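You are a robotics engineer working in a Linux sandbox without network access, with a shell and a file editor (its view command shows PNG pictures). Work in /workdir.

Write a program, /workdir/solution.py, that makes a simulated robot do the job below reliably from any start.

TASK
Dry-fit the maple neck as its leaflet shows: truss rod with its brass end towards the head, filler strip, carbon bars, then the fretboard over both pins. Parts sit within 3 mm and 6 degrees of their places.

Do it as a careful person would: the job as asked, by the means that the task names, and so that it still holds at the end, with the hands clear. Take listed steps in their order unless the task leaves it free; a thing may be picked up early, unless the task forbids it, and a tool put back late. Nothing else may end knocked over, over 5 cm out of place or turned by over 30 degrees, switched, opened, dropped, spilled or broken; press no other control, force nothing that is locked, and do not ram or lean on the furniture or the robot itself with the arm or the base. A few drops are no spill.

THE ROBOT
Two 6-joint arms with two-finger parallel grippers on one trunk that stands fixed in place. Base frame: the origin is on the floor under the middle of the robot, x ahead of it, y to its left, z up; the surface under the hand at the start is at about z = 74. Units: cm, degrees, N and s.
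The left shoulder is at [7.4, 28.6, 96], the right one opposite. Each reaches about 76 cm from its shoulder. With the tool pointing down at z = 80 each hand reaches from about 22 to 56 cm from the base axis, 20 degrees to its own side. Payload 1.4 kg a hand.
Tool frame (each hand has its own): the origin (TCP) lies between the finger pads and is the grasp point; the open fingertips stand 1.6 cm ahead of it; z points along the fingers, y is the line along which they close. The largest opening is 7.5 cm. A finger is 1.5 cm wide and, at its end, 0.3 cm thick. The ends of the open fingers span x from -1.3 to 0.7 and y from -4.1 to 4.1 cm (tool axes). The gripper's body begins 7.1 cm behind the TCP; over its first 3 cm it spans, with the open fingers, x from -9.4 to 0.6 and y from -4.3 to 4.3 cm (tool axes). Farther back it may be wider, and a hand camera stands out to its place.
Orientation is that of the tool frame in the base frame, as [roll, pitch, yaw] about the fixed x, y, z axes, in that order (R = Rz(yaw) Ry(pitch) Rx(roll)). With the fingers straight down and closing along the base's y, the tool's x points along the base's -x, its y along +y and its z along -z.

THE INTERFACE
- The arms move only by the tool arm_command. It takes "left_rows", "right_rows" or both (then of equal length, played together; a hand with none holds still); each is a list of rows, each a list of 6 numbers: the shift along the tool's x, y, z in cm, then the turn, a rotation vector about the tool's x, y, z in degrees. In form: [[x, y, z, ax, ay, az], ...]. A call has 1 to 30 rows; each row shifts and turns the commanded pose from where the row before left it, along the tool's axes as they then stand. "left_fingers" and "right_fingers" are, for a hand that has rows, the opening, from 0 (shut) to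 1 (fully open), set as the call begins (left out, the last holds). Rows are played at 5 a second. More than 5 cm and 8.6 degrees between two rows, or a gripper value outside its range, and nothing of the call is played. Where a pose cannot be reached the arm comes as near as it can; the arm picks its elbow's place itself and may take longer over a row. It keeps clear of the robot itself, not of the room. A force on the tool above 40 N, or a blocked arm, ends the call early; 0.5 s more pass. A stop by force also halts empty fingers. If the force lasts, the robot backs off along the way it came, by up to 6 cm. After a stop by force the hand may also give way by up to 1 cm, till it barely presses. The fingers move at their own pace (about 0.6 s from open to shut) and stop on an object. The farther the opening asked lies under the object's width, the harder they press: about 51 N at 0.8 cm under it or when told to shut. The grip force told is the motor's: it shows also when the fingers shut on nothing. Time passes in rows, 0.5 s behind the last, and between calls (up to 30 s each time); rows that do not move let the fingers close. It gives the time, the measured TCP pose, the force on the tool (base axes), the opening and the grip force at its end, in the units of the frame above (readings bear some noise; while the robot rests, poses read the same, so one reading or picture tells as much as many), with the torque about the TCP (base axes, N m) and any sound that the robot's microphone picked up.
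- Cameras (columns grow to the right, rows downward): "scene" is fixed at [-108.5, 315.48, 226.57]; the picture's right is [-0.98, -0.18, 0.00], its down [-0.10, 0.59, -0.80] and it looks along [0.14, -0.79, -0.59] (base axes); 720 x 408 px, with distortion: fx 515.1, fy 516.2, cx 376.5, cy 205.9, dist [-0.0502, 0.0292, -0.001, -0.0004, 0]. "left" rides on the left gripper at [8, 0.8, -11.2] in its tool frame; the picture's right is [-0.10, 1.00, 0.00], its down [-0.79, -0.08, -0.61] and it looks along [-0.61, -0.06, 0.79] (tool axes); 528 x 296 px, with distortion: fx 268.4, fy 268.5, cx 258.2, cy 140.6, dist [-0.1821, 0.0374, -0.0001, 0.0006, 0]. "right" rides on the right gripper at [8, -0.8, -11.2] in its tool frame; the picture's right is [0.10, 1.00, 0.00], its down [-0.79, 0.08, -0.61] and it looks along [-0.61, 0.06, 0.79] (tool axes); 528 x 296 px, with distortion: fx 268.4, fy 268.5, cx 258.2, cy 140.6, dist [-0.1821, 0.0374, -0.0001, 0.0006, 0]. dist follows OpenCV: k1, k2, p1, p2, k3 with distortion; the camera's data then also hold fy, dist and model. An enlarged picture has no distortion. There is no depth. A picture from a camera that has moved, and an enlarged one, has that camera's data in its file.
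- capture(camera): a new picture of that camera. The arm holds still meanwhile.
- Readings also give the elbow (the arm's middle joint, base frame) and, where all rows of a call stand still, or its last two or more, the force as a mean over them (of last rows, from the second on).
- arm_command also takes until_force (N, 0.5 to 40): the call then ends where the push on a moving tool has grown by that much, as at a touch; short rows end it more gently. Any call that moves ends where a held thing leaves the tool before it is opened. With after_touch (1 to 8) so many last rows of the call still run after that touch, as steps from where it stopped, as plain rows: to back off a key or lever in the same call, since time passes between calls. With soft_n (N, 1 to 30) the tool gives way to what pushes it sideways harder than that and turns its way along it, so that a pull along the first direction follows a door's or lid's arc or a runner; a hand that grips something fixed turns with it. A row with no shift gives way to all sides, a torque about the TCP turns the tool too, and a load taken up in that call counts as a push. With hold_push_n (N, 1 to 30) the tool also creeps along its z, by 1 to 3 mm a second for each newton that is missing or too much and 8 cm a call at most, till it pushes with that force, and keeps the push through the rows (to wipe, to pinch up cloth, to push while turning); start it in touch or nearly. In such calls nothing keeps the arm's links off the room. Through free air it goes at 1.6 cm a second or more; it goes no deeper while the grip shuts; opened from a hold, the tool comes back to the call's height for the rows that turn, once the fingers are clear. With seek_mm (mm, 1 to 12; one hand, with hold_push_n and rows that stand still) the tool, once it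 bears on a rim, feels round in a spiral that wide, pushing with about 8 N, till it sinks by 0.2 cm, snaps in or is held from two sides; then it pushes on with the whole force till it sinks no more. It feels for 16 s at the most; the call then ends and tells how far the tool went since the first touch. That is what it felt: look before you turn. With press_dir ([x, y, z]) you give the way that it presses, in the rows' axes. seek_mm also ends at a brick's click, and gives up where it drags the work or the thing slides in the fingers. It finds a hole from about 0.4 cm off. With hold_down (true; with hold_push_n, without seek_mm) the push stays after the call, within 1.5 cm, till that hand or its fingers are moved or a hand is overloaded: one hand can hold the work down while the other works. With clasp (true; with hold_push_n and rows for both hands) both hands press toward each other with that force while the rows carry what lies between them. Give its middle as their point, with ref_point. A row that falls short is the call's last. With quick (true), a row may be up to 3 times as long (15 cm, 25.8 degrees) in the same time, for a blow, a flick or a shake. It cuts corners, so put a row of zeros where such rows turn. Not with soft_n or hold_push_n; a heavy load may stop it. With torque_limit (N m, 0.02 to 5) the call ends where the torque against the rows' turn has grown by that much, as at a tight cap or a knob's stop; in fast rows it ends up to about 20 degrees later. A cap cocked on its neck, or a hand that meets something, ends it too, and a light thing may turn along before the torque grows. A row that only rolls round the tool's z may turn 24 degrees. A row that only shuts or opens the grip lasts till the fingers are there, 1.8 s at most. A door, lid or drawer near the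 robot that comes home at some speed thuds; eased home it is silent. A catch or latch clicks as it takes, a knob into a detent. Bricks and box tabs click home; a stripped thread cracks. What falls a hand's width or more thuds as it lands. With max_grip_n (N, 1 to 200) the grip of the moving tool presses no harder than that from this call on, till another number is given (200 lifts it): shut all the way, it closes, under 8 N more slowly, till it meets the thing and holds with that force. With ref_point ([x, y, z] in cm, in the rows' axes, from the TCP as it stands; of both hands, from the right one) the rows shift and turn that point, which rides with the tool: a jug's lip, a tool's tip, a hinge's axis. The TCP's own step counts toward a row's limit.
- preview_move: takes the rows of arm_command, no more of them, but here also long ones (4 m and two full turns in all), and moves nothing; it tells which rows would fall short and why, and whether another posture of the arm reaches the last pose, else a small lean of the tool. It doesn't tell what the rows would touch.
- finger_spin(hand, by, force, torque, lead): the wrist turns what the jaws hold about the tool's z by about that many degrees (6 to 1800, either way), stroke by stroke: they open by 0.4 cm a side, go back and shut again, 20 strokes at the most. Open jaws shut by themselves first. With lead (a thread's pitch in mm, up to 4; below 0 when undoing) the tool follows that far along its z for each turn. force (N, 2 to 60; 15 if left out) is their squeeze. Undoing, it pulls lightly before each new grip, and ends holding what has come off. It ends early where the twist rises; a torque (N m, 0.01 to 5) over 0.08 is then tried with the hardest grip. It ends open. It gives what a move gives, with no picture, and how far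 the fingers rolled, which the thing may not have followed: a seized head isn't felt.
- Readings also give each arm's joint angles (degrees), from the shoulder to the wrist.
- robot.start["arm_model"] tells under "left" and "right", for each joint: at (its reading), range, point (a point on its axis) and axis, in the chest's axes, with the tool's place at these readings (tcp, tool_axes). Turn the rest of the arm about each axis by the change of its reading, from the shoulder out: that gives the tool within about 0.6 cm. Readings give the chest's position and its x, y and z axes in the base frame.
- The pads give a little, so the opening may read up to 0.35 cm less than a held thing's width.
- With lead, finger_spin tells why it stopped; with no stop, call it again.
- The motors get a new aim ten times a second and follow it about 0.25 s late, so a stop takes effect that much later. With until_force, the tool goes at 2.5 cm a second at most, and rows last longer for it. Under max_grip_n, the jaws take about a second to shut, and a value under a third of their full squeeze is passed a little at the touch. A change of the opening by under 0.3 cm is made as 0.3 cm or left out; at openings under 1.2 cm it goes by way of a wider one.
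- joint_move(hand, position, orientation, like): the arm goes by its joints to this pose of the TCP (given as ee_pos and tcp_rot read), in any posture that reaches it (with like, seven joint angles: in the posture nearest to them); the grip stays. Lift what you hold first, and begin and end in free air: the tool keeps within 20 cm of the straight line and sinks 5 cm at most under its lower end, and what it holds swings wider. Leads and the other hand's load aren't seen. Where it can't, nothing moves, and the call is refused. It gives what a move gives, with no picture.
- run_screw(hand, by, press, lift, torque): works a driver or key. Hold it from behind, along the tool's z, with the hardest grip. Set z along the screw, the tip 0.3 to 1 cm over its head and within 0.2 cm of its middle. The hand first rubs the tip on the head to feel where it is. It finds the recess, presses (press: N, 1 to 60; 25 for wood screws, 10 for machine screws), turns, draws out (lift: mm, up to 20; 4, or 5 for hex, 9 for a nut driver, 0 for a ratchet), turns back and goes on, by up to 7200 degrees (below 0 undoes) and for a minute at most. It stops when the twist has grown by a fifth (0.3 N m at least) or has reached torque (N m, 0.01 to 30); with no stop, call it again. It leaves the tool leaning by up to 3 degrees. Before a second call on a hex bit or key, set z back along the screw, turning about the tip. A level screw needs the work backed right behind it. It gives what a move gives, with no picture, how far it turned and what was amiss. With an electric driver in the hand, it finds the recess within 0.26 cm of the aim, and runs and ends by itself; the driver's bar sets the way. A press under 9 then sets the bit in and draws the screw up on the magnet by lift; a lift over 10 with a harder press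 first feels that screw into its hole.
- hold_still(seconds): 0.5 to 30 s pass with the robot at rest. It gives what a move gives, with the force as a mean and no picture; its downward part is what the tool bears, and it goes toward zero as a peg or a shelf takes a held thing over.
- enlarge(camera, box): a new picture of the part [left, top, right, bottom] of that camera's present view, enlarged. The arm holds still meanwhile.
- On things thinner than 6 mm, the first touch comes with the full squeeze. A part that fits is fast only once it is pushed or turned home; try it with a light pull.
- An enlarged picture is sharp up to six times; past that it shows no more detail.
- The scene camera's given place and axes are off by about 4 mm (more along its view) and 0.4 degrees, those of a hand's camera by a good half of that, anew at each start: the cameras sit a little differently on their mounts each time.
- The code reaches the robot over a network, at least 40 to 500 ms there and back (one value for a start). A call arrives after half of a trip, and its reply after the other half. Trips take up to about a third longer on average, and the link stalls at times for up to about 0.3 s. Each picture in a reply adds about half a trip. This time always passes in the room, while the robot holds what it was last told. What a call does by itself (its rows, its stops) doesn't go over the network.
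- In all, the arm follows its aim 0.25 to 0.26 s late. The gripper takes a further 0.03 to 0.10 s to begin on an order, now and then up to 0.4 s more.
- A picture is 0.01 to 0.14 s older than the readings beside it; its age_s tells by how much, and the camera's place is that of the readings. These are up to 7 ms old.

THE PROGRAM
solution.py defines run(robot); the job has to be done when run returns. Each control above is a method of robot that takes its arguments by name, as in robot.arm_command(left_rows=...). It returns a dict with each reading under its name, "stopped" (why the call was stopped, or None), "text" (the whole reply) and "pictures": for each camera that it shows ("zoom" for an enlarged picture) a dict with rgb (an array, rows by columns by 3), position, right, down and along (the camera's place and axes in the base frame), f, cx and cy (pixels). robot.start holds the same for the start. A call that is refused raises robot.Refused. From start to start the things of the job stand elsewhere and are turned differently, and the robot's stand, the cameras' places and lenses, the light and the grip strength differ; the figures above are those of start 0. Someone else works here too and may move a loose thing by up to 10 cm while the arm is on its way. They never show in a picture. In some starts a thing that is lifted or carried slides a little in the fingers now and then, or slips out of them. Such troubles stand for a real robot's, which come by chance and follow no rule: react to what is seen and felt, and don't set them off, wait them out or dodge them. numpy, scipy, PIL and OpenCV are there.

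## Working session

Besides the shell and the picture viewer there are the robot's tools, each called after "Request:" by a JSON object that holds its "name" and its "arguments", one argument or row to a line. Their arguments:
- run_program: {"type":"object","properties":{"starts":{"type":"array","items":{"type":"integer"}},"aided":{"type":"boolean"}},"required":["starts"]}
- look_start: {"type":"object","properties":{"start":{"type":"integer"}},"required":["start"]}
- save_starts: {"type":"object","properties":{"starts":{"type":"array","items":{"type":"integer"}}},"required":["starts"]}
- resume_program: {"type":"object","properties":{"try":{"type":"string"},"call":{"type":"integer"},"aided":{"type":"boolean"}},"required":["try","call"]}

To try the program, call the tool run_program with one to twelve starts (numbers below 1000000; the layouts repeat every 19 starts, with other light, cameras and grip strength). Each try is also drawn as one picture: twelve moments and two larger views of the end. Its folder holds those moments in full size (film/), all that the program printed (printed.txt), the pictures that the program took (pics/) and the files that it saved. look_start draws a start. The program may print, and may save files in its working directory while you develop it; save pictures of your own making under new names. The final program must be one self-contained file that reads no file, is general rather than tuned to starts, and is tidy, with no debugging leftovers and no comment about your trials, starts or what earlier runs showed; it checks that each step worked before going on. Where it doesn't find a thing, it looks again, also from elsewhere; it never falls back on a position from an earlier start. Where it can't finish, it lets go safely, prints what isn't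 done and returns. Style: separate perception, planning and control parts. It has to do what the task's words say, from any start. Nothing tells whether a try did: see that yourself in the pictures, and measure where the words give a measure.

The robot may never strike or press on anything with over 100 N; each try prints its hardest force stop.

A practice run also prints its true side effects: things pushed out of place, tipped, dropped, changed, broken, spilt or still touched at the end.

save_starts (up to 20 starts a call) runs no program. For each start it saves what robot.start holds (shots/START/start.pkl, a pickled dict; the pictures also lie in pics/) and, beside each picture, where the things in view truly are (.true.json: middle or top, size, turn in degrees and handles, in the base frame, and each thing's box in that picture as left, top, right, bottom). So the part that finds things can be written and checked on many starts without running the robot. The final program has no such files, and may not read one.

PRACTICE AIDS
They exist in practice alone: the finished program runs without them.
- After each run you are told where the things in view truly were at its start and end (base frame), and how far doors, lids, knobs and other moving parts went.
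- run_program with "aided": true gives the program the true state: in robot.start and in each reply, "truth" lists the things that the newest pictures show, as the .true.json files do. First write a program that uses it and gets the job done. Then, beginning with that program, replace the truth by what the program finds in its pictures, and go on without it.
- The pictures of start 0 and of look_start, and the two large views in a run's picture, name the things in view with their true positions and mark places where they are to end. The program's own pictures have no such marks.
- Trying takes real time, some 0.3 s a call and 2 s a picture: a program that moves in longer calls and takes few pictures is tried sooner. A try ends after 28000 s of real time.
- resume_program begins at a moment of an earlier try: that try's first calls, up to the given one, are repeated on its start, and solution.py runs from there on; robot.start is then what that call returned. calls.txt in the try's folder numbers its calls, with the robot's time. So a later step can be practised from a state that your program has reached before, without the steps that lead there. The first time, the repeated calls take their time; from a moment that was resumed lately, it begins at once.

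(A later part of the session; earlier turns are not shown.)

```bash
cd /workdir; cat dev/c5*.py dev/c6*.py
```

```text
# ======================================================================================
# Perception 3: finding the things in a view from above, made from the pictures
# ======================================================================================

class TopView:
    """Log colours of the table as seen from above, for things at a given height. Rows go along y, columns along x."""

    CELL = 0.23
    CORNER = np.array([5.0, -72.0])
    SHAPE = (628, 348)

    def __init__(self, height):
        rows, columns = np.indices(self.SHAPE)
        self.points = np.dstack([self.CORNER + self.CELL * np.dstack([columns, rows]), np.full(self.SHAPE, height)])
        self.colour = np.zeros((*self.SHAPE, 3), np.float32)
        self.detail = np.zeros(self.SHAPE, np.float32)

    def add(self, picture, camera, hidden):
        """Each place keeps the colour of the picture that shows it in most detail."""
        points = apply(inverse(camera), self.points)
        pixels = picture.project(points)
        coarse = points[2::4, 2::4]
        covered = hidden(coarse.reshape(-1, 3)).reshape(coarse.shape[:2])
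        covered = cv2.resize(covered.astype(np.float32), self.SHAPE[::-1]) > 0
        detail = picture.focal[0] * (camera[2, 3] - self.points[0, 0, 2]) / (points ** 2).sum(axis=2)
        detail *= picture.contains(pixels, 1) & ~covered & (detail > 2.6)
        colour = np.log(picture.colours(pixels) + 10)
        green = (detail > 0) & (colour[..., 1] > colour[..., 0] - 0.02) & (colour @ [0.5, -1, 0.5] < -0.1)
        if green.sum() > 500:
            colour -= np.median(colour[green], axis=0)  # relative to the table, so that the light's tint drops out
            better = detail > self.detail
            self.colour[better], self.detail[better] = colour[better], detail[better]

    def colours_at(self, pose, points):
        cells = np.rint((apply(pose, points)[:, 1::-1] - self.CORNER[::-1]) / self.CELL).astype(int)
        return self.colour[tuple(np.clip(cells, 0, np.subtract(self.SHAPE, 1)).T)]

    def sweep(self, pattern, length, count):
        """The best places for a long straight thing, as (score, pose); pattern rates its cross-section from 0 to 1."""
        seen = (self.detail > 0).astype(np.float32)
        if not seen.any():
            return []
        centre, radius = cv2.minEnclosingCircle(cv2.convexHull(cv2.findNonZero(seen)))
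        size, cells = 2 * int(radius) + 41, int(length / self.CELL) | 1
        found = []
        for angle in rad(np.arange(0, 180, 1.5)):
            turn = rotation(angle * Z_AXIS)[:2, :2]
            warp = np.c_[turn, centre - turn @ [size // 2, size // 2]]
            values, known = (cv2.warpAffine(layer, warp, (size, size), flags=cv2.INTER_LINEAR | cv2.WARP_INVERSE_MAP)
                             for layer in (self.colour, seen))
            rating = np.clip(pattern(*cv2.split(cv2.blur(values, (5, 1)))), 0, 1)
            rating = (cv2.dilate(rating, np.ones((3, 1))) - 0.4) * (cv2.erode(known, np.ones((7, 5))) > 0.99)
            inner, outer = (cv2.boxFilter(rating, -1, (n, 1), normalize=False) for n in (cells, cells + 16))
            score = cv2.blur((2 * inner - outer) / (0.6 * cells), (3, 3))
            for _ in range(count):
                _, top, _, (column, row) = cv2.minMaxLoc(score)
                score[max(row - 7, 0):row + 8] = -1
                place = self.CORNER + self.CELL * warp @ [column, row, 1]
                found.append((top, frame((*place, self.points[0, 0, 2]), angle * Z_AXIS)))
        best = []
        for score, pose in sorted(found, key=lambda item: -item[0]):
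            if score > 0.15 and len(best) < count and not any(overlap(pose, other, length) for _, other in best):
                best.append((score, pose))
        return best


def overlap(pose, other, length):
    """Whether two long things would lie along one another."""
    points = apply(inverse(other) @ pose, np.linspace(-0.5, 0.5, 21)[:, None] * length * X_AXIS)
    return ((np.abs(points[:, 1]) < 1.1) & (np.abs(points[:, 0]) < length / 2)).mean() > 0.3


def reversed_pose(pose):
    return pose @ frame(turn=np.pi * Z_AXIS)


def resting_doubt(part, squarely):
    """How far a part may be from a place at which it is thought to lie, squarely on its rest or anyhow."""
    if squarely:
        return 0.6, 0.35, 0.03, 0.5, 0.05, 1
    return 0.6, 0.5, 0.08 + 0.1 * part.width, 5, 0.3 + 0.3 * part.width, 1


def resting_poses(part, pose):
    """The ways in which a fallen part may have come to rest about here: pose, doubt, and a handicap for rare ones."""
    centre, level = apply(pose, -part.height / 2 * Z_AXIS), rotation(heading(pose) * Z_AXIS)
    floors = [NECK_HEIGHT] if centre[2] > TABLE_Z + NECK_HEIGHT - 0.6 else [REST_HEIGHT, 0]
    rolls = {"board": (0, 15, -15), "filler": (0, 30, -30)}.get(part.kind, (0, 30, -30, 55, -55, 90))
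    for floor, roll in itertools.product(floors, rad(rolls)):
        height = TABLE_Z + floor + (part.height * np.cos(roll) + part.width * abs(np.sin(roll))) / 2
        resting = frame((*centre[:2], height), level @ rotation(roll * X_AXIS)) @ frame(part.height / 2 * Z_AXIS)
        if floor == REST_HEIGHT and roll == 0:
            yield resting, resting_doubt(part, True), 0
        yield resting, resting_doubt(part, False), 12 + 15 * (floor == 0) + 15 * (roll > rad(80))


def aside(layer, cells):
    return np.roll(layer, cells, axis=0)


def ridge(layer, cells=5):
    return layer - np.maximum(aside(layer, cells), aside(layer, -cells))


def neck_pattern(red, green, blue):
    """Three dark channels between four bright lands."""
    groove = ridge(-(red + green) / 2, 3)
    return np.minimum(groove, np.minimum(aside(groove, 6), aside(groove, -6))) / 0.15


def rod_pattern(red, green, blue):
    return np.minimum(ridge(blue - red), blue - red - 0.15) / 0.25


def filler_pattern(red, green, blue):
    return np.minimum(ridge(red - green), red - green - 0.25) / 0.2


def bar_pattern(red, green, blue):
    """Black, or grey where it mirrors the light, and not the shaded side of something coloured."""
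    colour = cv2.dilate(np.maximum(red - green - 0.5, blue - red - 0.45), np.ones((5, 1)))
    return np.minimum(np.maximum(ridge(-green) / 0.25, ridge(blue - green) / 0.09), -colour / 0.08)


def board_pattern(red, green, blue):
    tint = (red + blue) / 2 - green
    inside = np.minimum(aside(tint, 8), aside(tint, -8))
    return np.minimum(inside - np.maximum(aside(tint, 16), aside(tint, -16)) + 0.04, inside - 0.12) / 0.12


def candidates(view, kind, ahead=X_AXIS):
    """The poses at which a thing of this kind may lie, the likeliest first. It points ahead unless it shows otherwise."""
    pattern, length, count, least = {
        "neck": (neck_pattern, 37.2, 2, 0.15), "rod": (rod_pattern, 38.1, 2, 0.4), "filler": (filler_pattern, 40.6, 3, 0.4),
        "bar": (bar_pattern, 37.0, 6, 0.4), "board": (board_pattern, NECK_LENGTH, 2, 0.35)}[kind]
    poses = [pose if pose[:3, 0] @ ahead > 0 else reversed_pose(pose)
             for score, pose in view.sweep(pattern, length, count) if score > least]
    patch = np.array([(x, y, 0) for x in (-0.3, 0, 0.3) for y in (-0.3, 0, 0.3)])

    def brass(pose):
        return np.sort(view.colours_at(pose, 2 * patch + (NUT_X - SLEEVE_X) * X_AXIS) @ YELLOWER)[-3:].mean()

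    def dots(pose):
        return np.mean([view.colours_at(pose, patch + (*dot, 0))[:, 2].max() for dot in DOTS])

    if kind == "rod":
        poses = [reversed_pose(pose) if brass(reversed_pose(pose)) > brass(pose) + 0.2 else pose for pose in poses]
        return [pose @ frame(-SLEEVE_X * X_AXIS) for pose in poses]
    if kind == "board":
        return [max(pose, reversed_pose(pose), key=dots) for pose in poses]
    return poses


# ======================================================================================
# Planning: postures, routes, viewpoints and grips
# ======================================================================================

SPARES = (2.2, 1.4, 0.8)  # the fingers come down on a part so much wider than it is; less where room is short
HOOK_GAP = 0.6            # shut fingers that are to pull on an edge come down this far behind it


def other(hand):
    return HANDS[hand == "left"]


def grid(*ranges):
    return [values.ravel() for values in np.meshgrid(*ranges, indexing="ij")]


class Planner:
    def __init__(self, belief, neck):
        self.belief, self.neck = belief, neck
        self.guard_gap = 2.7  # the robot stops an arm whose spheres come about this near the other's
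        self.failed = {hand: [] for hand in HANDS}  # the postures of grips that did not work

    # ---- postures

    def posture(self, hand, tool):
        """The posture at which the tool truly has this pose; NaN where it is out of reach."""
        chain = self.belief.arms[hand].chain
        joints = true = chain.inverse(tool)
        for _ in range(2):
            joints = joints + true - self.belief.true_joints(hand, joints)
        usable = (chain.room(joints).min(axis=-1) > 0) & (true[..., 2] > chain.low[2] - rad(5))
        return np.where(usable[..., None], joints, np.nan)

    def strain(self, hand, joints):
        """A cost that rises near the joints' limits and near the trunk; infinite for postures that cannot be used."""
        chain = self.belief.arms[hand].chain
        gap = np.nan_to_num(self.trunk_gap(chain.balls(joints)), nan=-2)
        cost = np.exp(-chain.room(joints) / rad([8, 8, 7, 5, 8, 5])) @ [1, 1, 6, 1, 1, 1] + np.exp(-gap)
        return np.where(gap > -1.8, cost, np.inf)  # the spheres are generous

    def parked(self, hand):
        return self.posture(hand, frame((28, 28 if hand == "left" else -28, 97), pointing_down(0)))

    def out_of_the_way(self, hand, others):
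        """Postures high up at the arm's own side, the best first, that leave room for the other arm at any of its."""
        x, y, z, facing, lean = grid((18, 23, 28), (22, 28, 34, 40), (97, 103), rad([-30, 0, 30]), rad([0, 25]))
        joints = self.posture(hand, pose_of(pointing_down(facing, lean), np.c_[x, y if hand == "left" else -y, z]))
        joints = joints[np.isfinite(self.strain(hand, joints))]
        joints = joints[self.room_gap(self.balls(hand, joints)) > 0]
        cost = self.strain(hand, joints) + 3 * np.exp(-self.arm_gap(hand, joints, others) / 2)
        return joints[np.argsort(cost + np.abs(joints - self.parked(hand)).max(axis=1))]

    def small_step(self, hand, points, shift, tolerance, wrist_only=False):
        """Joint turns that shift a held part's end (x, y, z) and its middle (y, z), given in the neck's axes.

        Each turn errs by a share of itself. The shoulder and the elbow also stick and jump, most when they turn back,
        so they take part only where the other joints alone would do worse. The part's roll is left nearly free.
        """
        arm = self.belief.arms[hand]
        twists, axes = arm.chain.twists(self.belief.true_joints(hand)), self.belief.pose(self.neck)[:3, :3].T
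        at_end, at_middle = (axes @ (twists[:3] - skew(point) @ twists[3:]) for point in points)
        rates = np.r_[at_end, at_middle[1:], axes[:1] @ twists[3:]] / np.r_[tolerance, rad(2.5)][:, None]
        wanted, effect = np.r_[np.divide(shift, tolerance), np.zeros(7)], np.linalg.norm(rates, axis=0)
        options = []
        for sticky in ([(0, 0)] if wrist_only else itertools.product((0, 1), repeat=2)):
            system = np.r_[rates * np.r_[1, sticky, 1, 1, 1], np.diag(0.08 * effect)]
            turns = np.linalg.lstsq(system, wanted, rcond=None)[0]
            jumps = (effect * rad(np.where(turns * arm.side < 0, 0.3, 0.15)))[1:3] * sticky
            options.append((np.sum((system @ turns - wanted) ** 2) + jumps @ jumps, turns))
        return min(options, key=lambda option: option[0])[1]

    # ---- room

    def balls(self, hand, joints=None):
        """Spheres round the arm and what it holds."""
        chain, true = self.belief.arms[hand].chain, self.belief.true_joints(hand, joints)
        balls = [chain.balls(true)]
        for body in self.belief.held(hand):
            centres = apply(chain.forward(true) @ self.belief.local(body), body.axis())
            balls.append(np.concatenate([centres, np.full_like(centres[..., :1], 1 + body.width / 2)], axis=-1))
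        return np.concatenate(balls, axis=-2)

    def arm_gap(self, hand, joints, others):
        """The spare room between this arm at each posture and the other arm at any of its.

        It has to be there both truly and by the readings, which the robot's own guard goes by.
        """
        read, others_read = self.belief.arms[hand].chain.balls(joints), self.belief.arms[other(hand)].chain.balls(others)
        read[..., :9, 3] += 1.4  # the arms' links count as thicker there
        others_read[..., :9, 3] += 1.4
        return np.minimum(clearance(self.balls(hand, joints), self.balls(other(hand), others)) - 0.7,
                          clearance(read, others_read) - self.guard_gap)

    @staticmethod
    def trunk_gap(balls):
        return np.min([solid.distance(balls[..., 8:, :3]) - balls[..., 8:, 3] for solid in TRUNK], axis=(0, -1))

    def outward(self):
        """The sign of the neck's y on the side away from the robot."""
        return -np.sign(inverse(self.belief.pose(self.neck))[1, 3])

    def room_gap(self, balls):
        """How far the spheres stay above the things, and short of the leaflet and of the room beyond the head."""
        if self.neck.anchor is None:
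            return (balls[..., 2] - balls[..., 3]).min(axis=-1) - TABLE_Z - 10
        x, y, z = np.moveaxis(apply(inverse(self.belief.pose(self.neck)), balls[..., 6:, :3]), -1, 0)
        return (np.minimum(np.minimum(z - 3.5, 14 - self.outward() * y), 39 - x) - balls[..., 6:, 3]).min(axis=-1)

    def hand_gap(self, tools, opening):
        """How far the fingers and the camera stay from the neck and its jig at these tool poses."""
        outline = [np.linspace(*solid.corners.reshape(2, 4, 3), 3).reshape(-1, 3) + side * opening / 2 * Y_AXIS
                   for side in FINGERS for solid in FINGERS[side]]
        points = apply(inverse(self.belief.pose(self.neck)) @ tools, np.concatenate([*outline, HAND_CAMERA.corners]))
        return np.min([solid.distance(points).min(axis=-1, initial=np.inf) for solid in self.neck.shape.solids], axis=0)

    def tightness(self, part, tools):
        """A cost for the lack of room round the part at these tool poses, and how much wider than it to open there."""
        gaps = np.array([self.hand_gap(tools, part.width + spare) for spare in SPARES])
        costs = np.where(gaps > 0.02, 4 * np.exp(-np.abs(gaps) / 0.12), np.inf) + np.array([[0], [1], [2.5]])
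        return costs.min(axis=0), np.take(SPARES, costs.argmin(axis=0))

    def route(self, hand, goal):
        """Postures that lead to the goal clear of the other arm, the trunk and the room; None if there are none."""
        here, chain = self.belief.joints(hand), self.belief.arms[hand].chain
        tools = chain.forward(self.belief.true_joints(hand, np.array([here, goal])))
        ups = list(self.posture(hand, frame((-4, 0, 6)) @ tools))
        ways = [[], ups[:1], ups[1:], ups]
        if self.belief.held(hand):  # a long part turns round high up, in the open
            places = apply(self.belief.pose(self.neck), [(x, self.outward() * y, 16) for y in (-8, -4, -12) for x in (0, -8, 8)])
            ways += [list(self.posture(hand, pose_of(tools[:, :3, :3], place))) for place in places]
        else:
            ways += [[self.parked(hand)], [ups[0], self.parked(hand), ups[1]]]
        for way in ways:
            way = np.array([here, *way, goal])
            if np.isnan(way).any():
                continue
            joints = np.linspace(way[:-1], way[1:], 14, axis=1).reshape(-1, 6)
            balls, arm_gaps = self.balls(hand, joints), self.arm_gap(hand, joints, self.belief.joints(other(hand)))
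            gaps = np.array([self.trunk_gap(balls), self.trunk_gap(chain.balls(joints)), self.room_gap(balls)])
            if (arm_gaps.min() > min(0, arm_gaps[0] - 0.3)
                    and (gaps.min(axis=1) > np.minimum(0, np.minimum(gaps[:, 0], gaps[:, -1]) - 0.7)).all()):
                return list(way[1:])
        return None

    # ---- viewpoints

    def viewpoints(self, hand, targets, bearings, others, distance, elevation):
        """Postures, the best first, whose camera sees the first two targets, and if possible the others.

        They stay in sight at any of the other arm's postures.
        """
        far, high, around, aside, tilt = grid(distance * np.array([1, 1.15, 1.35, 1.6, 1.9]), rad(np.arange(25, 76, 10)),
                                              rad(np.arange(0, 360, 15)), rad([-24, -12, 0, 12, 24]), rad([14, 19, 24]))
        off = np.abs((around[:, None] - bearings + np.pi) % (2 * np.pi) - np.pi).min(axis=1)
        cost = 2 * (far / distance - 1) + np.abs(high - rad(elevation)) / rad(30) + (off / rad(50)) ** 2 + np.abs(aside)
        eyes = targets[0] + far[:, None] * np.c_[np.cos(high) * np.cos(around), np.cos(high) * np.sin(around), np.sin(high)]
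        turns = pointing_down(around + np.pi + aside, np.arctan(np.cos(aside) / np.tan(high)) - tilt)
        mount, lens = self.belief.mount(hand), self.belief.arms[hand].lens
        tools = pose_of(turns, eyes - turns @ mount[:3, 3])
        pixels = lens.project(apply(inverse(tools @ mount), targets))
        past_fingers = pixels[..., 1] < lens.project(apply(inverse(mount), (TIP_X[1], 0, TIP_Z)))[1]
        unseen = ~(lens.contains(pixels, 14) & past_fingers).T
        joints = self.posture(hand, tools)
        cost += self.strain(hand, joints) + np.abs(np.nan_to_num(joints) - self.belief.joints(hand)).max(axis=1) / 8
        cost[unseen[:2].any(axis=0)] = np.inf
        best = np.argsort(cost)[:min(np.isfinite(cost).sum(), 1500)]
        avoid = self.balls(other(hand), others)[..., :21, :]
        sights = [np.linspace(eyes[best], target, 10, axis=1)[:, :-1] for target in targets]
        blocked = np.array([clearance(np.dstack([sight, 0 * sight[..., :1]]), avoid) < -1 for sight in sights])
        blocked |= unseen[:, best] | [BEAM.blocks(target, eyes[best], 1) for target in targets]
        wood, to_neck = self.neck.shape.solids[0], inverse(self.belief.pose(self.neck))
        blocked |= [wood.blocks(target, apply(to_neck, eyes[best]), 0) & (wood.distance(target) > 0.1)
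                    for target in apply(to_neck, targets)]
        gap = self.arm_gap(hand, joints[best], others)
        cost = cost[best] + 0.5 * blocked.sum(axis=0) + np.exp(1 - gap)
        good = (self.room_gap(self.balls(hand, joints[best])) > 0) & (gap > 1) & ~blocked[0]
        return joints[best[good]][np.argsort(cost[good])]

    # ---- grips

    @staticmethod
    def grips(part, x, facing, lean, roll, depth):
        """Tool poses in the part's frame, at which the higher fingertip reaches this deep below the part's top."""
        turns = pointing_down(facing, lean, roll)
        tip = turns @ [np.mean(TIP_X), 0, TIP_Z]
        corner = np.abs(turns[:, 2, 0]) * np.ptp(TIP_X) / 2
        tip_z = corner - depth - part.width / 2 * np.abs(np.tan(roll))
        pad = tip - turns[:, :, 2] * ((tip_z + part.depth / 2) / turns[:, 2, 2])[:, None]
        return pose_of(turns, np.c_[x - pad[:, 0], -pad[:, 1], tip_z - tip[:, 2]])

    @staticmethod
    def righting(part, pose):
        """How a strip that leans far over is to turn about its lowest edge, in its own frame, as the pads close on it."""
        roll = roll_of(pose)
        edge = np.array([0, -np.sign(roll) * part.width / 2, -part.height])
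        return turned_about(edge, rotation((np.clip(roll, -rad(25), rad(25)) - roll) * X_AXIS))

    def choose_grip(self, part, pose):
        """The cost, hand and grip that take the part at this pose with most ease, and can set it on its seat if any can.

        The board may lie beyond the reach of a square grip, so askew ones count too, at a price. They go as deep as
        the table allows, and serve only to bring it nearer.
        """
        wide = part.kind == "board"
        shifts, yaws, rolls = ((np.arange(-6, 7, 2), np.arange(-9, 10, 3), np.arange(-10, 11, 2.5)) if wide
                               else (np.arange(-4, 5, 2), [0], [-6, 0, 6]))
        facing, lean, shift, yaw, roll = grid((0, np.pi), rad(np.arange(-25, 46, 5)), shifts, rad(yaws), rad(rolls))
        askew = wide & ((roll != 0) | (yaw != 0))  # a strip just rolls along with the pads
        room = pose[2, 3] - TABLE_Z - 0.15 - (part.width + 0.7) * np.abs(np.tan(roll))
        depth = np.where(askew, np.minimum(room, 0.9), part.depth)
        grips = self.grips(part, part.balance + shift, facing + yaw, lean, roll, depth)
        price = (lean / rad(35)) ** 2 + np.abs(shift) / (1.5 if wide else 5) + np.where(askew, np.where(room > 0.5, 2, np.inf), 0)
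        price += np.abs(yaw) / rad(2.5) + np.abs(roll) / rad(4) + (roll / rad(7)) ** 4 / 3
        seat, best = self.belief.pose(self.neck) @ frame((*part.seat[:2], 1)), (np.inf, None, None)
        for hand in HANDS:
            # An arm that reaches along the neck has the least fine control over a part's place along it.
            along = unit((seat[:3, 3] - self.belief.arms[hand].chain.points[0]) * [1, 1, 0]) @ seat[:3, 0]
            joints = self.posture(hand, pose @ grips)
            cost = price + along ** 4 + self.strain(hand, joints) + np.fmax(rad(40) - joints[:, 2], 0) / rad(2.5)
            for tried in self.failed[hand]:
                cost += 1.5 * np.exp(-np.linalg.norm(joints - tried, axis=1) / rad(20))
            chosen = np.argsort(cost)[:min(np.isfinite(cost).sum(), 600)]
            cost[chosen] += self.tightness(part, pose @ grips[chosen])[0]
            chosen = chosen[np.argsort(cost[chosen])[:min(np.isfinite(cost[chosen]).sum(), 150)]]
            if len(chosen):
                joints = self.posture(hand, np.array([raised(seat, -1), raised(seat, 4), raised(pose, 3)]) @ grips[chosen, None])
                cost = cost[chosen] + np.minimum(self.strain(hand, joints), (10, 10, 3)).sum(axis=1) / 2
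                cost += 3 * np.exp(np.fmin(rad(35) - joints[:, 0, 2], 0) / rad(12))  # fine steps need a bent elbow
                best = min(best, (cost.min(), hand, grips[chosen[cost.argmin()]]), key=lambda item: item[0])
        return best

    def choose_swing(self, board):
        """Where to pull on the board's far edge, and its pose afterwards, if that makes it easier to take.

        Pulled on one side, it swings about its rest's support on the other, till its end is close to the jig.
        """
        pose = self.belief.pose(board)
        cost, swing = self.choose_grip(board, pose)[0] - 0.5, (None, None)
        if cost < 2.5:
            return swing
        far = -np.sign(inverse(pose)[1, 3])
        for side in (-1, 1):
            swung = pose @ turned_about(-side * SUPPORT_X * X_AXIS, rotation(np.outer(rad(np.arange(1, 17)), -0.5 * side * far * Z_AXIS)))
            ends = apply(inverse(self.belief.pose(self.neck)) @ swung, [(20 * side, -far * (2.63 - 0.28 * side), 0)])[:, 0]
            for new_pose in swung[np.abs(ends[:, 1]) > JIG_HALF_WIDTH + 0.1][-1:]:
                new_cost = self.choose_grip(board, new_pose)[0]
                if new_cost < cost:
                    cost, swing = new_cost, ((9 * side, far * (2.63 - 0.13 * side)), new_pose)
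        return swing

    def choose_hook(self, board, point):
        """The hand, and the pose in the board's frame, at which the shut fingers stand just behind this point of its edge."""
        facing, yaw, lean, roll = grid((0, np.pi), rad(np.arange(-30, 31, 10)), rad(np.arange(-30, 31, 6)), rad(np.arange(-40, 41, 4)))
        turns, far = pointing_down(facing + yaw, lean, roll), np.sign(point[1])
        ends = np.array([FINGERS[side][0].corners.reshape(2, 4, 3) for side in FINGERS])
        outline = np.linspace(ends[:, 0], ends[:, 1], 12).reshape(-1, 3) @ np.swapaxes(turns, 1, 2)
        height = -0.9 - outline[..., 2].min(axis=1)
        inner = np.where(outline[..., 2] + height[:, None] < 0, far * outline[..., 1], np.inf).min(axis=1)
        hooks = pose_of(turns, np.c_[point[0] - TIP_Z * turns[:, 0, 2], point[1] + far * (HOOK_GAP - inner), height])
        bulk = np.r_[FINGERS[1][-1].corners, FINGERS[-1][-1].corners, GRIPPER_BODY.corners, HAND_CAMERA.corners]
        price = (lean / rad(30)) ** 2 + (roll / rad(22)) ** 2 + (yaw / rad(30)) ** 2
        price[apply(hooks, bulk)[..., 2].min(axis=1) < 1] = np.inf
        costs = np.array([price + self.strain(hand, self.posture(hand, self.belief.pose(board) @ hooks)) for hand in HANDS])
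        hand, index = np.unravel_index(costs.argmin(), costs.shape)
        return (HANDS[hand], hooks[index]) if np.isfinite(costs.min()) else (None, None)

    def choose_touch(self, place, asides):
        """The hand, and its pose in the neck's frame, that bring the fingertips to this place, or so far to one side of it.

        They close across the neck. The hand that belongs to that end of the neck is preferred.
        """
        neck, (x, y, z) = self.belief.pose(self.neck), place
        facing, lean, aside = grid((0, np.pi), rad(np.arange(-20, 46, 5)), asides)
        touches = pose_of(np.eye(3), np.outer(y + aside, Y_AXIS)) @ self.grips(self.neck, x, facing, lean, 0 * lean, -z)
        costs = np.array([(lean / rad(35)) ** 2 + self.strain(hand, self.posture(hand, neck @ touches))
                          - np.sign(x) * self.belief.arms[hand].chain.points[0] @ neck[:3, 0] / 30 for hand in HANDS])
        hand, index = np.unravel_index(costs.argmin(), costs.shape)
        return (HANDS[hand], touches[index]) if np.isfinite(costs.min()) else (None, None)

    def over(self, hand, tool, height):
        """A posture about this far over a tool pose, drawn in toward the shoulder if the arm would be too straight."""
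        inward, shifts = unit((self.belief.arms[hand].chain.points[0] - tool[:3, 3]) * [1, 1, 0]), np.arange(0, 3, 0.1)
        joints = self.posture(hand, pose_of(np.eye(3), height * Z_AXIS + shifts[:, None] * inward) @ tool)
        return joints[np.argmax(joints[:, 2] > np.where(shifts < 0.2 * height - 0.3, rad(42), 0))]
```

```bash
cd /workdir; cat dev/c7*.py dev/c8*.py
```

```text
# ======================================================================================
# Control: moving the arms and taking pictures
# ======================================================================================

class Trouble(Exception):
    """A step did not work."""


class Driver:
    LAG = rad([0.3, 0.8, 0.42, 0.4, 0.58, 0.5])      # how far friction keeps each motor behind its command
    RUN_UP = rad([0.7, 1.0, 1.0, -1.0, 0.8, 0.8])     # a joint that always arrives this way always lags alike

    def __init__(self, robot, belief, planner):
        self.robot, self.belief, self.planner = robot, belief, planner
        self.command = {hand: belief.arms[hand].motors for hand in HANDS}
        self.goal = dict(self.command)
        self.droop = {hand: np.zeros(6) for hand in HANDS}  # what is added to the goal to get there
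        self.bias = {hand: np.zeros(6) for hand in HANDS}   # how far the last precise move ended from its goal

    # ---- rows

    def play(self, hand, commands, **options):
        """Sends one row for each of these commanded postures."""
        for first in range(0, len(commands), 30):
            postures = np.array([self.command[hand], *commands[first:first + 30]])
            poses = self.belief.arms[hand].chain.forward(postures)
            steps = inverse(poses[:-1]) @ poses[1:]
            rows = np.c_[steps[:, :3, 3], np.degrees(turn_of(steps))].tolist()
            try:
                reply = self.robot.arm_command(**{hand + "_rows": rows}, **options)
            except self.robot.Refused as refusal:
                self.goal[hand] = self.belief.joints(hand)
                raise Trouble(f"a move of the {hand} arm was refused: {refusal}") from refusal
            self.belief.read(reply)
            self.command[hand] = postures[-1]
            if reply["stopped"] or "out of reach" in reply["text"]:
                self.planner.guard_gap += 0.8 * ("meet the other arm" in reply["text"])
                self.rebase(hand, reply)
                raise Trouble(f"the {hand} arm did not finish a move: {reply['stopped'] or 'out of reach'}")
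        return reply

    def rebase(self, hand, reply):
        """After a move that was cut short, the command is set to where the arm is."""
        arm = self.belief.arms[hand]
        self.command[hand] = self.goal[hand] = arm.motors
        self.droop[hand], self.bias[hand], arm.side = np.zeros((3, 6))
        self.belief.shake(hand, 0, 2)
        try:
            self.belief.read(self.robot.joint_move(hand=hand, position=reply[hand + "_ee_pos"],
                                                   orientation=reply[hand + "_tcp_rot"], like=reply[hand + "_joint angles"]))
        except self.robot.Refused:
            pass

    def follow(self, hand, postures, speed, opening=None, give=1.8):
        """Goes through the postures at about this speed (cm/s), leading each joint by its lag and its slack.

        The tool may end this far (give) from its goal, and a little farther with a load.
        """
        if np.isnan(postures).any():
            raise Trouble(f"the {hand} arm cannot reach far enough")
        arm = self.belief.arms[hand]
        commands = [self.command[hand]]
        for goal in postures:
            way = goal - self.goal[hand]
            arm.side = np.where(np.abs(way) > rad(0.04), np.sign(way), arm.side)
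            end = goal + self.droop[hand] + (self.LAG + self.belief.state[arm.slack]) * arm.side
            start = commands[-1] + 0.8 * (end - way - commands[-1])  # the lead comes first, so that all joints start together
            poses = arm.chain.forward(np.linspace(start, end, 9))
            steps = inverse(poses[:-1]) @ poses[1:]
            length = 8 * np.linalg.norm([steps[:, :3, 3], 30 * turn_of(steps)], axis=2).max()
            count = 2 + int(5 * length / speed)
            commands += list(start + np.outer(1 - np.cos(np.pi * np.arange(1, count + 1) / count), end - start) / 2)
            self.goal[hand] = goal
        options = {} if opening is None else {hand + "_fingers": opening / FULL_GAP}
        reply = self.play(hand, commands[1:] + commands[-1:], **options)
        short = inverse(arm.chain.forward(arm.motors)) @ arm.chain.forward(self.goal[hand])
        if max(np.linalg.norm(short[:3, 3]), 25 * np.linalg.norm(turn_of(short))) > give + bool(self.belief.held(hand)):
            self.rebase(hand, reply)
            raise Trouble(f"the {hand} arm was held back")

    def fingers(self, hand, opening):
        self.play(hand, [self.command[hand]] * 3, **{hand + "_fingers": opening / FULL_GAP})

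    # ---- moves

    def travel(self, hand, joints, opening=None):
        """A move through free air; the other arm first gets out of the way if it has to."""
        route = self.planner.route(hand, joints)
        if route is None and not self.belief.held(other(hand)):
            self.make_way(other(hand), np.linspace(self.belief.joints(hand), joints, 6)[2:])
            route = self.planner.route(hand, joints)
        if route is None:
            raise Trouble(f"the {hand} arm has no free way")
        self.follow(hand, route, 14, opening)

    def travel_to_any(self, hand, postures):
        """Goes to the first of these postures to which the way is free, and tells whether there was one."""
        for joints in postures[:25]:
            route = self.planner.route(hand, joints)
            if route is not None:
                self.follow(hand, route, 14, FULL_GAP)
                return True
        return False

    def make_way(self, hand, others):
        self.travel_to_any(hand, self.planner.out_of_the_way(hand, others))

    def approach(self, hand, joints, opening=None):
        """A precise move through free air, by way of a run-up. What is left of the error is made up the next time."""
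        self.follow(hand, [joints - self.RUN_UP, joints], 4, opening)
        error = self.belief.joints(hand) - joints
        made_up = 0.5 * np.clip(error, -rad(1), rad(1))
        self.droop[hand] -= made_up
        self.goal[hand], self.bias[hand] = joints + made_up, error - made_up

    def lift(self, hand, height, opening=None):
        tool = self.belief.tool(hand)
        self.follow(hand, [self.planner.over(hand, tool, height)], 4, opening)

    def lift_part(self, part, height):
        """Lifts a held part; one that lies under the trunk's beam is first drawn out from there."""
        hand, points = part.holder, apply(self.belief.pose(part), part.axis())
        tool, ahead = self.belief.tool(hand), BEAM_FRONT + 2.5 - points[:, 0].min()
        if ahead > 0 and points[:, 2].min() < BEAM.corners[:, 2].min():
            shifts = [(0, 0, 1.8), (ahead, 0, 2.2), (ahead, 0, height)]
            self.follow(hand, [self.planner.over(hand, frame(shift) @ tool, 0) for shift in shifts], 4)
        else:
            self.lift(hand, height)

    def step_by(self, hand, turns):
        """Goes through small joint turns. The arm may touch things meanwhile.

        The turns count from where each joint is; but one that was held back and is to go on keeps some of its lead.
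        """
        stray, last = self.belief.joints(hand) - self.goal[hand] - self.bias[hand], turns[-1]
        pressing = (np.sign(last) == self.belief.arms[hand].side) & (stray * last < 0)
        kept = np.where(np.abs(last) < rad(0.04), stray, pressing * np.clip(stray, -rad(1.2), rad(1.2)))
        self.goal[hand] = self.goal[hand] + stray - kept
        self.follow(hand, self.goal[hand] + np.array(turns), 2.5, give=3)

    def relax(self, hand):
        """Takes the command back to where the arm is, so that it presses on nothing."""
        self.goal[hand] = self.belief.joints(hand) - self.bias[hand]
        self.play(hand, list(np.linspace(self.command[hand], self.goal[hand] + self.droop[hand], 4)[1:]))

    # ---- pictures

    def shoot(self, control, hand, name, **options):
        try:
            return self.belief.take(hand, control(camera=hand, **options)["pictures"][name])
        except self.robot.Refused as refusal:
            raise Trouble(f"a picture of the {hand} camera was refused: {refusal}") from refusal

    def capture(self, hand):
        return self.shoot(self.robot.capture, hand, hand)

    def enlarge(self, hand, points):
        """A picture of the part of the view that holds these points; None if none of them is in view."""
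        whole = self.belief.arms[hand].lens
        pixels = whole.project(apply(inverse(self.belief.camera(hand)), points))
        pixels = pixels[whole.contains(pixels)]
        if not len(pixels):
            return None
        low, high = pixels.min(axis=0), pixels.max(axis=0)
        size = whole.size * np.clip(((high - low + 12) / whole.size).max(), 1 / 5, 0.9)
        corner = np.clip((low + high - size) / 2, 0, whole.size - size)
        return self.shoot(self.robot.enlarge, hand, "zoom", box=[int(value) for value in (*corner, *(corner + size))])


# ======================================================================================
# Looking round: where the neck and the parts are
# ======================================================================================

class Scout:
    def __init__(self, belief, planner, driver, neck):
        self.belief, self.planner, self.driver, self.neck = belief, planner, driver, neck
        self.aligned = set()  # the hands whose cameras have been measured against the neck

    # ---- single pictures

    def look(self, hand, bodies=(), at=None):
        """Takes a picture, enlarged round the points at if given, and fits the neck and these bodies in it."""
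        picture = self.driver.capture(hand) if at is None else self.driver.enlarge(hand, at)
        if picture is None:
            return [None] * len(bodies)
        if hand not in self.aligned:
            self.align(self.neck_guesses(hand))
        else:
            self.sight(hand, self.neck, 0.75)
        return [None if body.fitted else self.sight(hand, body, 0.6) for body in bodies]

    def sight(self, hand, body, enough):
        """What the last picture shows of the body. If it seems to be absent, the arm's play may have jumped."""
        verdict, before = self.belief.observe(hand, body, enough), self.belief.saved()
        if verdict == ABSENT and body.holder is None and self.belief.match(hand, body).count >= 30:
            self.belief.shake(hand, 0.5, 3)
            verdict = self.belief.observe(hand, body, max(enough, 0.75))
            if verdict == ABSENT and body is not self.neck:
                self.belief.restore(before)
        return verdict

    def magnify(self, hand, body, end):
        """What an enlarged picture shows of one end of the body."""
        if self.driver.enlarge(hand, apply(self.belief.pose(body), body.end_patch(end, 8))) is None:
            return None
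        return self.belief.observe(hand, body, 0.7)

    def view(self, hands, targets, bearings, distance, elevation):
        """Brings one of these hands to where it sees the targets from such a side, and takes a picture. Gives that hand."""
        for hand in hands:
            postures = self.planner.viewpoints(hand, targets, bearings, self.belief.joints(other(hand)), distance, elevation)
            if self.driver.travel_to_any(hand, postures):
                self.look(hand)
                return hand
        return None

    def overlook(self, hands, targets, turn=0.0):
        """A view from high up on the robot's side."""
        return self.view(hands, targets, [heading(self.belief.pose(self.neck)) - self.planner.outward() * np.pi / 2 + turn], 34, 65)

    # ---- the neck

    def find_neck(self):
        """Finds the neck in pictures from high up, and with it the first measure of each arm's errors."""
        tips = {hand: [self.belief.match(hand, self.belief.arms[hand].tips)] for hand in HANDS}
        unmeasured = self.belief.saved()
        for lean, facing in ((22, 0), (22, 35), (22, -35), (8, 0), (35, 0)):
            for hand, side in (("left", 1), ("right", -1)):
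                joints = self.planner.posture(hand, frame((31, 15 * side, 101), pointing_down(rad(facing), rad(lean))))
                self.driver.travel_to_any(hand, [joints])
                self.driver.enlarge(hand, apply(self.belief.tool(hand), self.belief.arms[hand].tips.shape.points))
                tips[hand].append(self.belief.match(hand, self.belief.arms[hand].tips))
                self.driver.capture(hand)
                tips[hand].append(self.belief.match(hand, self.belief.arms[hand].tips))
            self.align([guess for hand in HANDS for guess in self.neck_guesses(hand)])
            if self.aligned and self.confirms_neck():
                break
            self.belief.restore(unmeasured)
            self.neck.anchor, self.aligned = None, set()
        else:
            raise Trouble("the neck was not found")
        for hand in HANDS:
            best = max(filter(None, tips[hand]), key=lambda samples: samples.weights.sum())
            self.belief.absorb(hand, self.belief.arms[hand].tips, best)

    def neck_guesses(self, hand):
        """Places all over the hand's last picture at which the neck's edges fit."""
        picture, camera, hidden = self.belief.arms[hand].picture, self.belief.camera(hand), self.belief.hider(hand)
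        view, guesses = TopView(TABLE_Z + NECK_HEIGHT), []
        view.add(picture, camera, hidden)
        for pose in candidates(view, "neck"):
            for turned, along in itertools.product((pose, reversed_pose(pose)), np.arange(-12, 13, 3)):
                guess = turned @ frame(along * X_AXIS)
                sight = np.r_[0.06 * (inverse(guess) @ camera)[:3, 3], 0, 0, 0]  # its distance is in doubt too
                doubt = np.diag(np.r_[1.2, 0.15, 0.3, rad([3, 3, 1])] ** 2) + np.outer(sight, sight)
                samples = fit_shape(picture, self.neck.shape, inverse(camera) @ guess, doubt, hidden)[1]
                if samples is not None and samples.quality > 0.86 and samples.end_quality > 0.6:
                    guesses.append((hand, guess, samples))
        return guesses

    def align(self, guesses):
        """Takes in the best guess of each hand that agrees with what is known of the neck."""
        for hand, guess, samples in sorted(guesses, key=lambda item: -item[2].evidence):
            if self.neck.anchor is None:
                self.belief.put(self.neck, guess, (5, 3, 0.03, 0.02, 0.02, 6))
            near = inverse(self.belief.pose(self.neck)) @ guess
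            if hand not in self.aligned and near[0, 0] > 0.95 and np.hypot(*near[:2, 3]) < 10:
                self.belief.absorb(hand, self.neck, samples)
                self.aligned.add(hand)

    def confirms_neck(self):
        """Whether both hands' cameras find the neck, and both of its ends hold up in enlarged pictures."""
        def stretch(end):
            return apply(self.belief.pose(self.neck), [(end * x, 0, 0) for x in (17, 24, 5)])

        left_end = np.sign(self.belief.pose(self.neck)[1, 0])
        for hand, end in zip(HANDS, (left_end, -left_end)):
            for turn in rad([0, 30, -30]):
                if hand not in self.aligned:
                    self.overlook([hand], stretch(end), turn)
        if len(self.aligned) < 2:
            return False
        for hands, end in zip((HANDS, HANDS[::-1]), (left_end, -left_end)):
            if not any(self.magnify(hand, self.neck, end) == WHOLE for hand in hands):
                hand = self.overlook(hands, stretch(end))
                if hand is None or self.magnify(hand, self.neck, end) != WHOLE:
                    return False
        return True

    # ---- the parts

    def find(self, part):
        """Looks for the part, from several places if need be: first where it got lost, or on its side of the neck."""
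        usual = first = 11 if part.kind == "board" else -16
        if part.last_place is not None:
            first = np.clip(self.planner.outward() * apply(inverse(self.belief.pose(self.neck)), part.last_place)[1], -18, 11)
        for outward, turn in ((first, 0), (usual + 6, 25), (usual - 6, -25), (0, 0)):
            if self.identify(part, self.survey(outward, rad(turn))):
                return
        raise Trouble(f"the {part.name} was not found")

    def survey(self, outward, turn):
        """Takes pictures from two places over the table, this far outward of the neck. Gives the hands that got there."""
        neck, y = self.belief.pose(self.neck), self.planner.outward() * outward
        stretches = [apply(neck, [(x, y, -1.5) for x in xs]) for xs in ((-8, -14, -22, 2), (14, 20, 27, 4))]
        views = {floor: TopView(TABLE_Z + floor + 0.6) for floor in (REST_HEIGHT, NECK_HEIGHT)}
        posted = []
        for hands, targets in zip((HANDS, HANDS[::-1]), sorted(stretches, key=lambda points: -points[0, 1])):
            hand = self.overlook(hands, targets, turn)
            posted.append(hand)
            for view in views.values() if hand else ():
                view.add(self.belief.arms[hand].picture, self.belief.camera(hand), self.belief.hider(hand))
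        for hand in HANDS:
            if hand not in posted:
                self.look(hand)
        return views

    def places(self, part, views):
        """Poses at which the views may show the part. Only one that has been disturbed may lie on the neck or its jig."""
        neck = self.belief.pose(self.neck)
        for floor in (REST_HEIGHT, NECK_HEIGHT)[:1 + part.disturbed]:
            for pose in candidates(views[floor], part.kind, neck[:3, 0]):
                x, y, _ = np.abs(apply(inverse(neck) @ pose, part.axis())).T
                share = np.mean((x < NECK_LENGTH / 2) & (y < JIG_HALF_WIDTH + 0.6))
                if (share > 0 if floor == NECK_HEIGHT else share < 0.3 or part.disturbed):
                    pose[2, 3] = TABLE_Z + floor + part.height
                    yield pose

    def identify(self, part, views):
        """Takes the best place in the views that enlarged pictures of the part's ends bear out, if any."""
        doubt, rated = resting_doubt(part, not part.disturbed), []
        for pose in self.places(part, views):
            self.belief.put(part, pose, doubt)
            matches = [(hand, self.belief.match(hand, part)) for hand in HANDS]
            matches = [(hand, samples) for hand, samples in matches if samples is not None and samples.quality > 0.6]
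            if matches:
                score = sum(samples.evidence for _, samples in matches)
                score -= 0 if part.last_place is None else 3 * np.linalg.norm(pose[:2, 3] - part.last_place[:2])
                rated.append((score, pose, *max(matches, key=lambda match: match[1].evidence)))
        say('candidates', [(round(float(score), 1), pose[:3, 3].round(1)) for score, pose, *_ in rated])
        before = self.belief.saved()
        for _, pose, best_hand, samples in sorted(rated, key=lambda item: -item[0])[:3]:
            self.belief.put(part, pose, doubt)
            if part.disturbed:
                self.find_roll(part)
            else:
                self.belief.absorb(best_hand, part, samples)
            ends = [{self.magnify(hand, part, end) for hand in HANDS} - {None, SIDES} for end in (-1, 1)]
            say('ends', ends)
            if any(ends) and all(WHOLE in verdicts for verdicts in ends if verdicts):
                return True
            self.belief.restore(before)
        part.anchor = None
        return False

    def find_roll(self, part):
        """Tries each way in which a fallen part may lie on new pictures, and keeps the one that fits them best."""
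        belief, pose, before, fits = self.belief, self.belief.pose(part), self.belief.saved(), []
        shots = [(hand, self.driver.capture(hand)) for hand in HANDS]
        shots += [(hand, self.driver.enlarge(hand, apply(pose, part.end_patch(end, 8)))) for end in (-1, 1) for hand in HANDS]
        for resting, doubt, handicap in resting_poses(part, pose):
            belief.restore(before)
            belief.put(part, resting, doubt)
            for hand in belief.recall(shots):
                belief.observe(hand, part, 0.6)
            matches = filter(None, [belief.match(hand, part) for hand in belief.recall(shots)])
            fits.append((sum(samples.evidence for samples in matches) - handicap, part.anchor, belief.saved()))
            say('  roll', round(np.degrees(roll_of(resting))), '->', round(np.degrees(roll_of(belief.pose(part)))), belief.pose(part)[:3, 3], round(fits[-1][0], 1))
        _, part.anchor, best = max(fits, key=lambda fit: fit[0])
        belief.restore(best)

    def shows_brass(self, hand, rod, end):
        """Whether the hand's last picture shows brass beyond the steel at this end of the rod; None if wood is in the way."""
        picture = self.belief.arms[hand].picture
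        x, z = grid(SLEEVE_X + end * (NUT_X - SLEEVE_X + np.linspace(-0.6, 0.6, 5)), np.linspace(-0.8, -0.1, 8))
        points = np.c_[x, 0 * x, z] + np.array([-2.5, 0, 2.5])[:, None, None] * Y_AXIS
        pixels = picture.project(apply(inverse(self.belief.camera(hand)) @ self.belief.pose(rod), points))
        left, middle, right = np.percentile(np.log(picture.colours(pixels) + 10) @ YELLOWER, 70, axis=1)
        table = np.percentile(np.log(picture.rgb[::4, ::4] + 10) @ YELLOWER, 30)
        say('brass', end, np.array([left, middle, right, table]))
        return True if middle > min(left, right) + 0.3 else False if middle < table + 0.25 else None

    # ---- strips in their channels, by the hand's last picture

    def neck_colours(self, hand, xs, ys, z):
        """The colours at a grid of points in the neck's axes, and for each x whether its points are in sight."""
        x, y = grid(xs, ys)
        points = apply(inverse(self.belief.camera(hand)) @ self.belief.pose(self.neck), np.c_[x, y, 0 * x + z])
        picture = self.belief.arms[hand].picture
        pixels = picture.project(points)
        seen = picture.contains(pixels, 2) & ~self.belief.hider(hand)(points)
        return picture.colours(pixels).reshape(len(xs), -1, 3), seen.reshape(len(xs), -1).all(axis=1)

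    def channel_tint(self, hand, strip, aside=0.0):
        """The log colour in the strip's channel, this far beside its middle, as against the wood on both sides."""
        colours, seen = self.neck_colours(hand, np.arange(-17, 17.1, 0.5), strip.seat[1] + np.array([aside, -0.69, 0.69]), 0)
        return np.median([1, -0.5, -0.5] @ np.log(colours[seen] + 3), axis=0) if seen.sum() >= 5 else np.zeros(3)

    def shows_in_channel(self, hand, strip):
        red, green, blue = self.channel_tint(hand, strip)
        say('   colour', hand[0], np.round([red - green, blue - red], 2))
        return red - green > 0.31 if strip.kind == "filler" else blue - red > 0.1

    def lies_flush(self, hand, strip):
        """A strip that stands out hides one rim of its channel. The rod lies so deep that the far wall shows over it."""
        _, y, z = (inverse(self.belief.pose(self.neck)) @ self.belief.camera(hand))[:3, 3]
        red, _, blue = self.channel_tint(hand, strip, -0.2 * np.sign(y))
        say('far wall', strip.kind, round(blue - red, 2), round(y / z, 2))
        if strip.kind == "rod" and abs(y) > 0.45 * z and blue - red > 0.8:
            return False
        samples = self.belief.match(hand, self.neck)
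        if samples is None:
            return True
        aside = samples.shape.points[samples.index, 1] - strip.seat[1]
        rims = [samples.matched(samples.long & (np.abs(side * aside - 0.33) < 0.1)) for side in (-1, 1)]
        say('rims', rims)
        return not any(rim < 0.6 for rim in rims)

    def slide_in_channel(self, hand, filler, end):
        """How far the filler has slid toward the head, by where its red stops at this end; NaN if that does not show."""
        slides = np.arange(-1.5, 2, 0.02)
        colours, seen = self.neck_colours(hand, filler.seat[0] + end * filler.length / 2 + slides, (-0.15, 0, 0.15), filler.seat[2])
        red = colours.mean(axis=1) @ REDDER
        falls = end * (red[:-6] - red[6:]) * seen[:-6] * seen[6:]
        say('slide', end, 'at %.2f fall %.1f of %.1f second %.1f' % (slides[3 + falls.argmax()], falls.max(), red.max(), falls[np.abs(np.arange(len(falls)) - falls.argmax()) > 10].max()), seen.mean())
        return slides[3 + falls.argmax()] if seen[np.abs(slides) < 0.7].all() and falls.max() > 3 else np.nan
```

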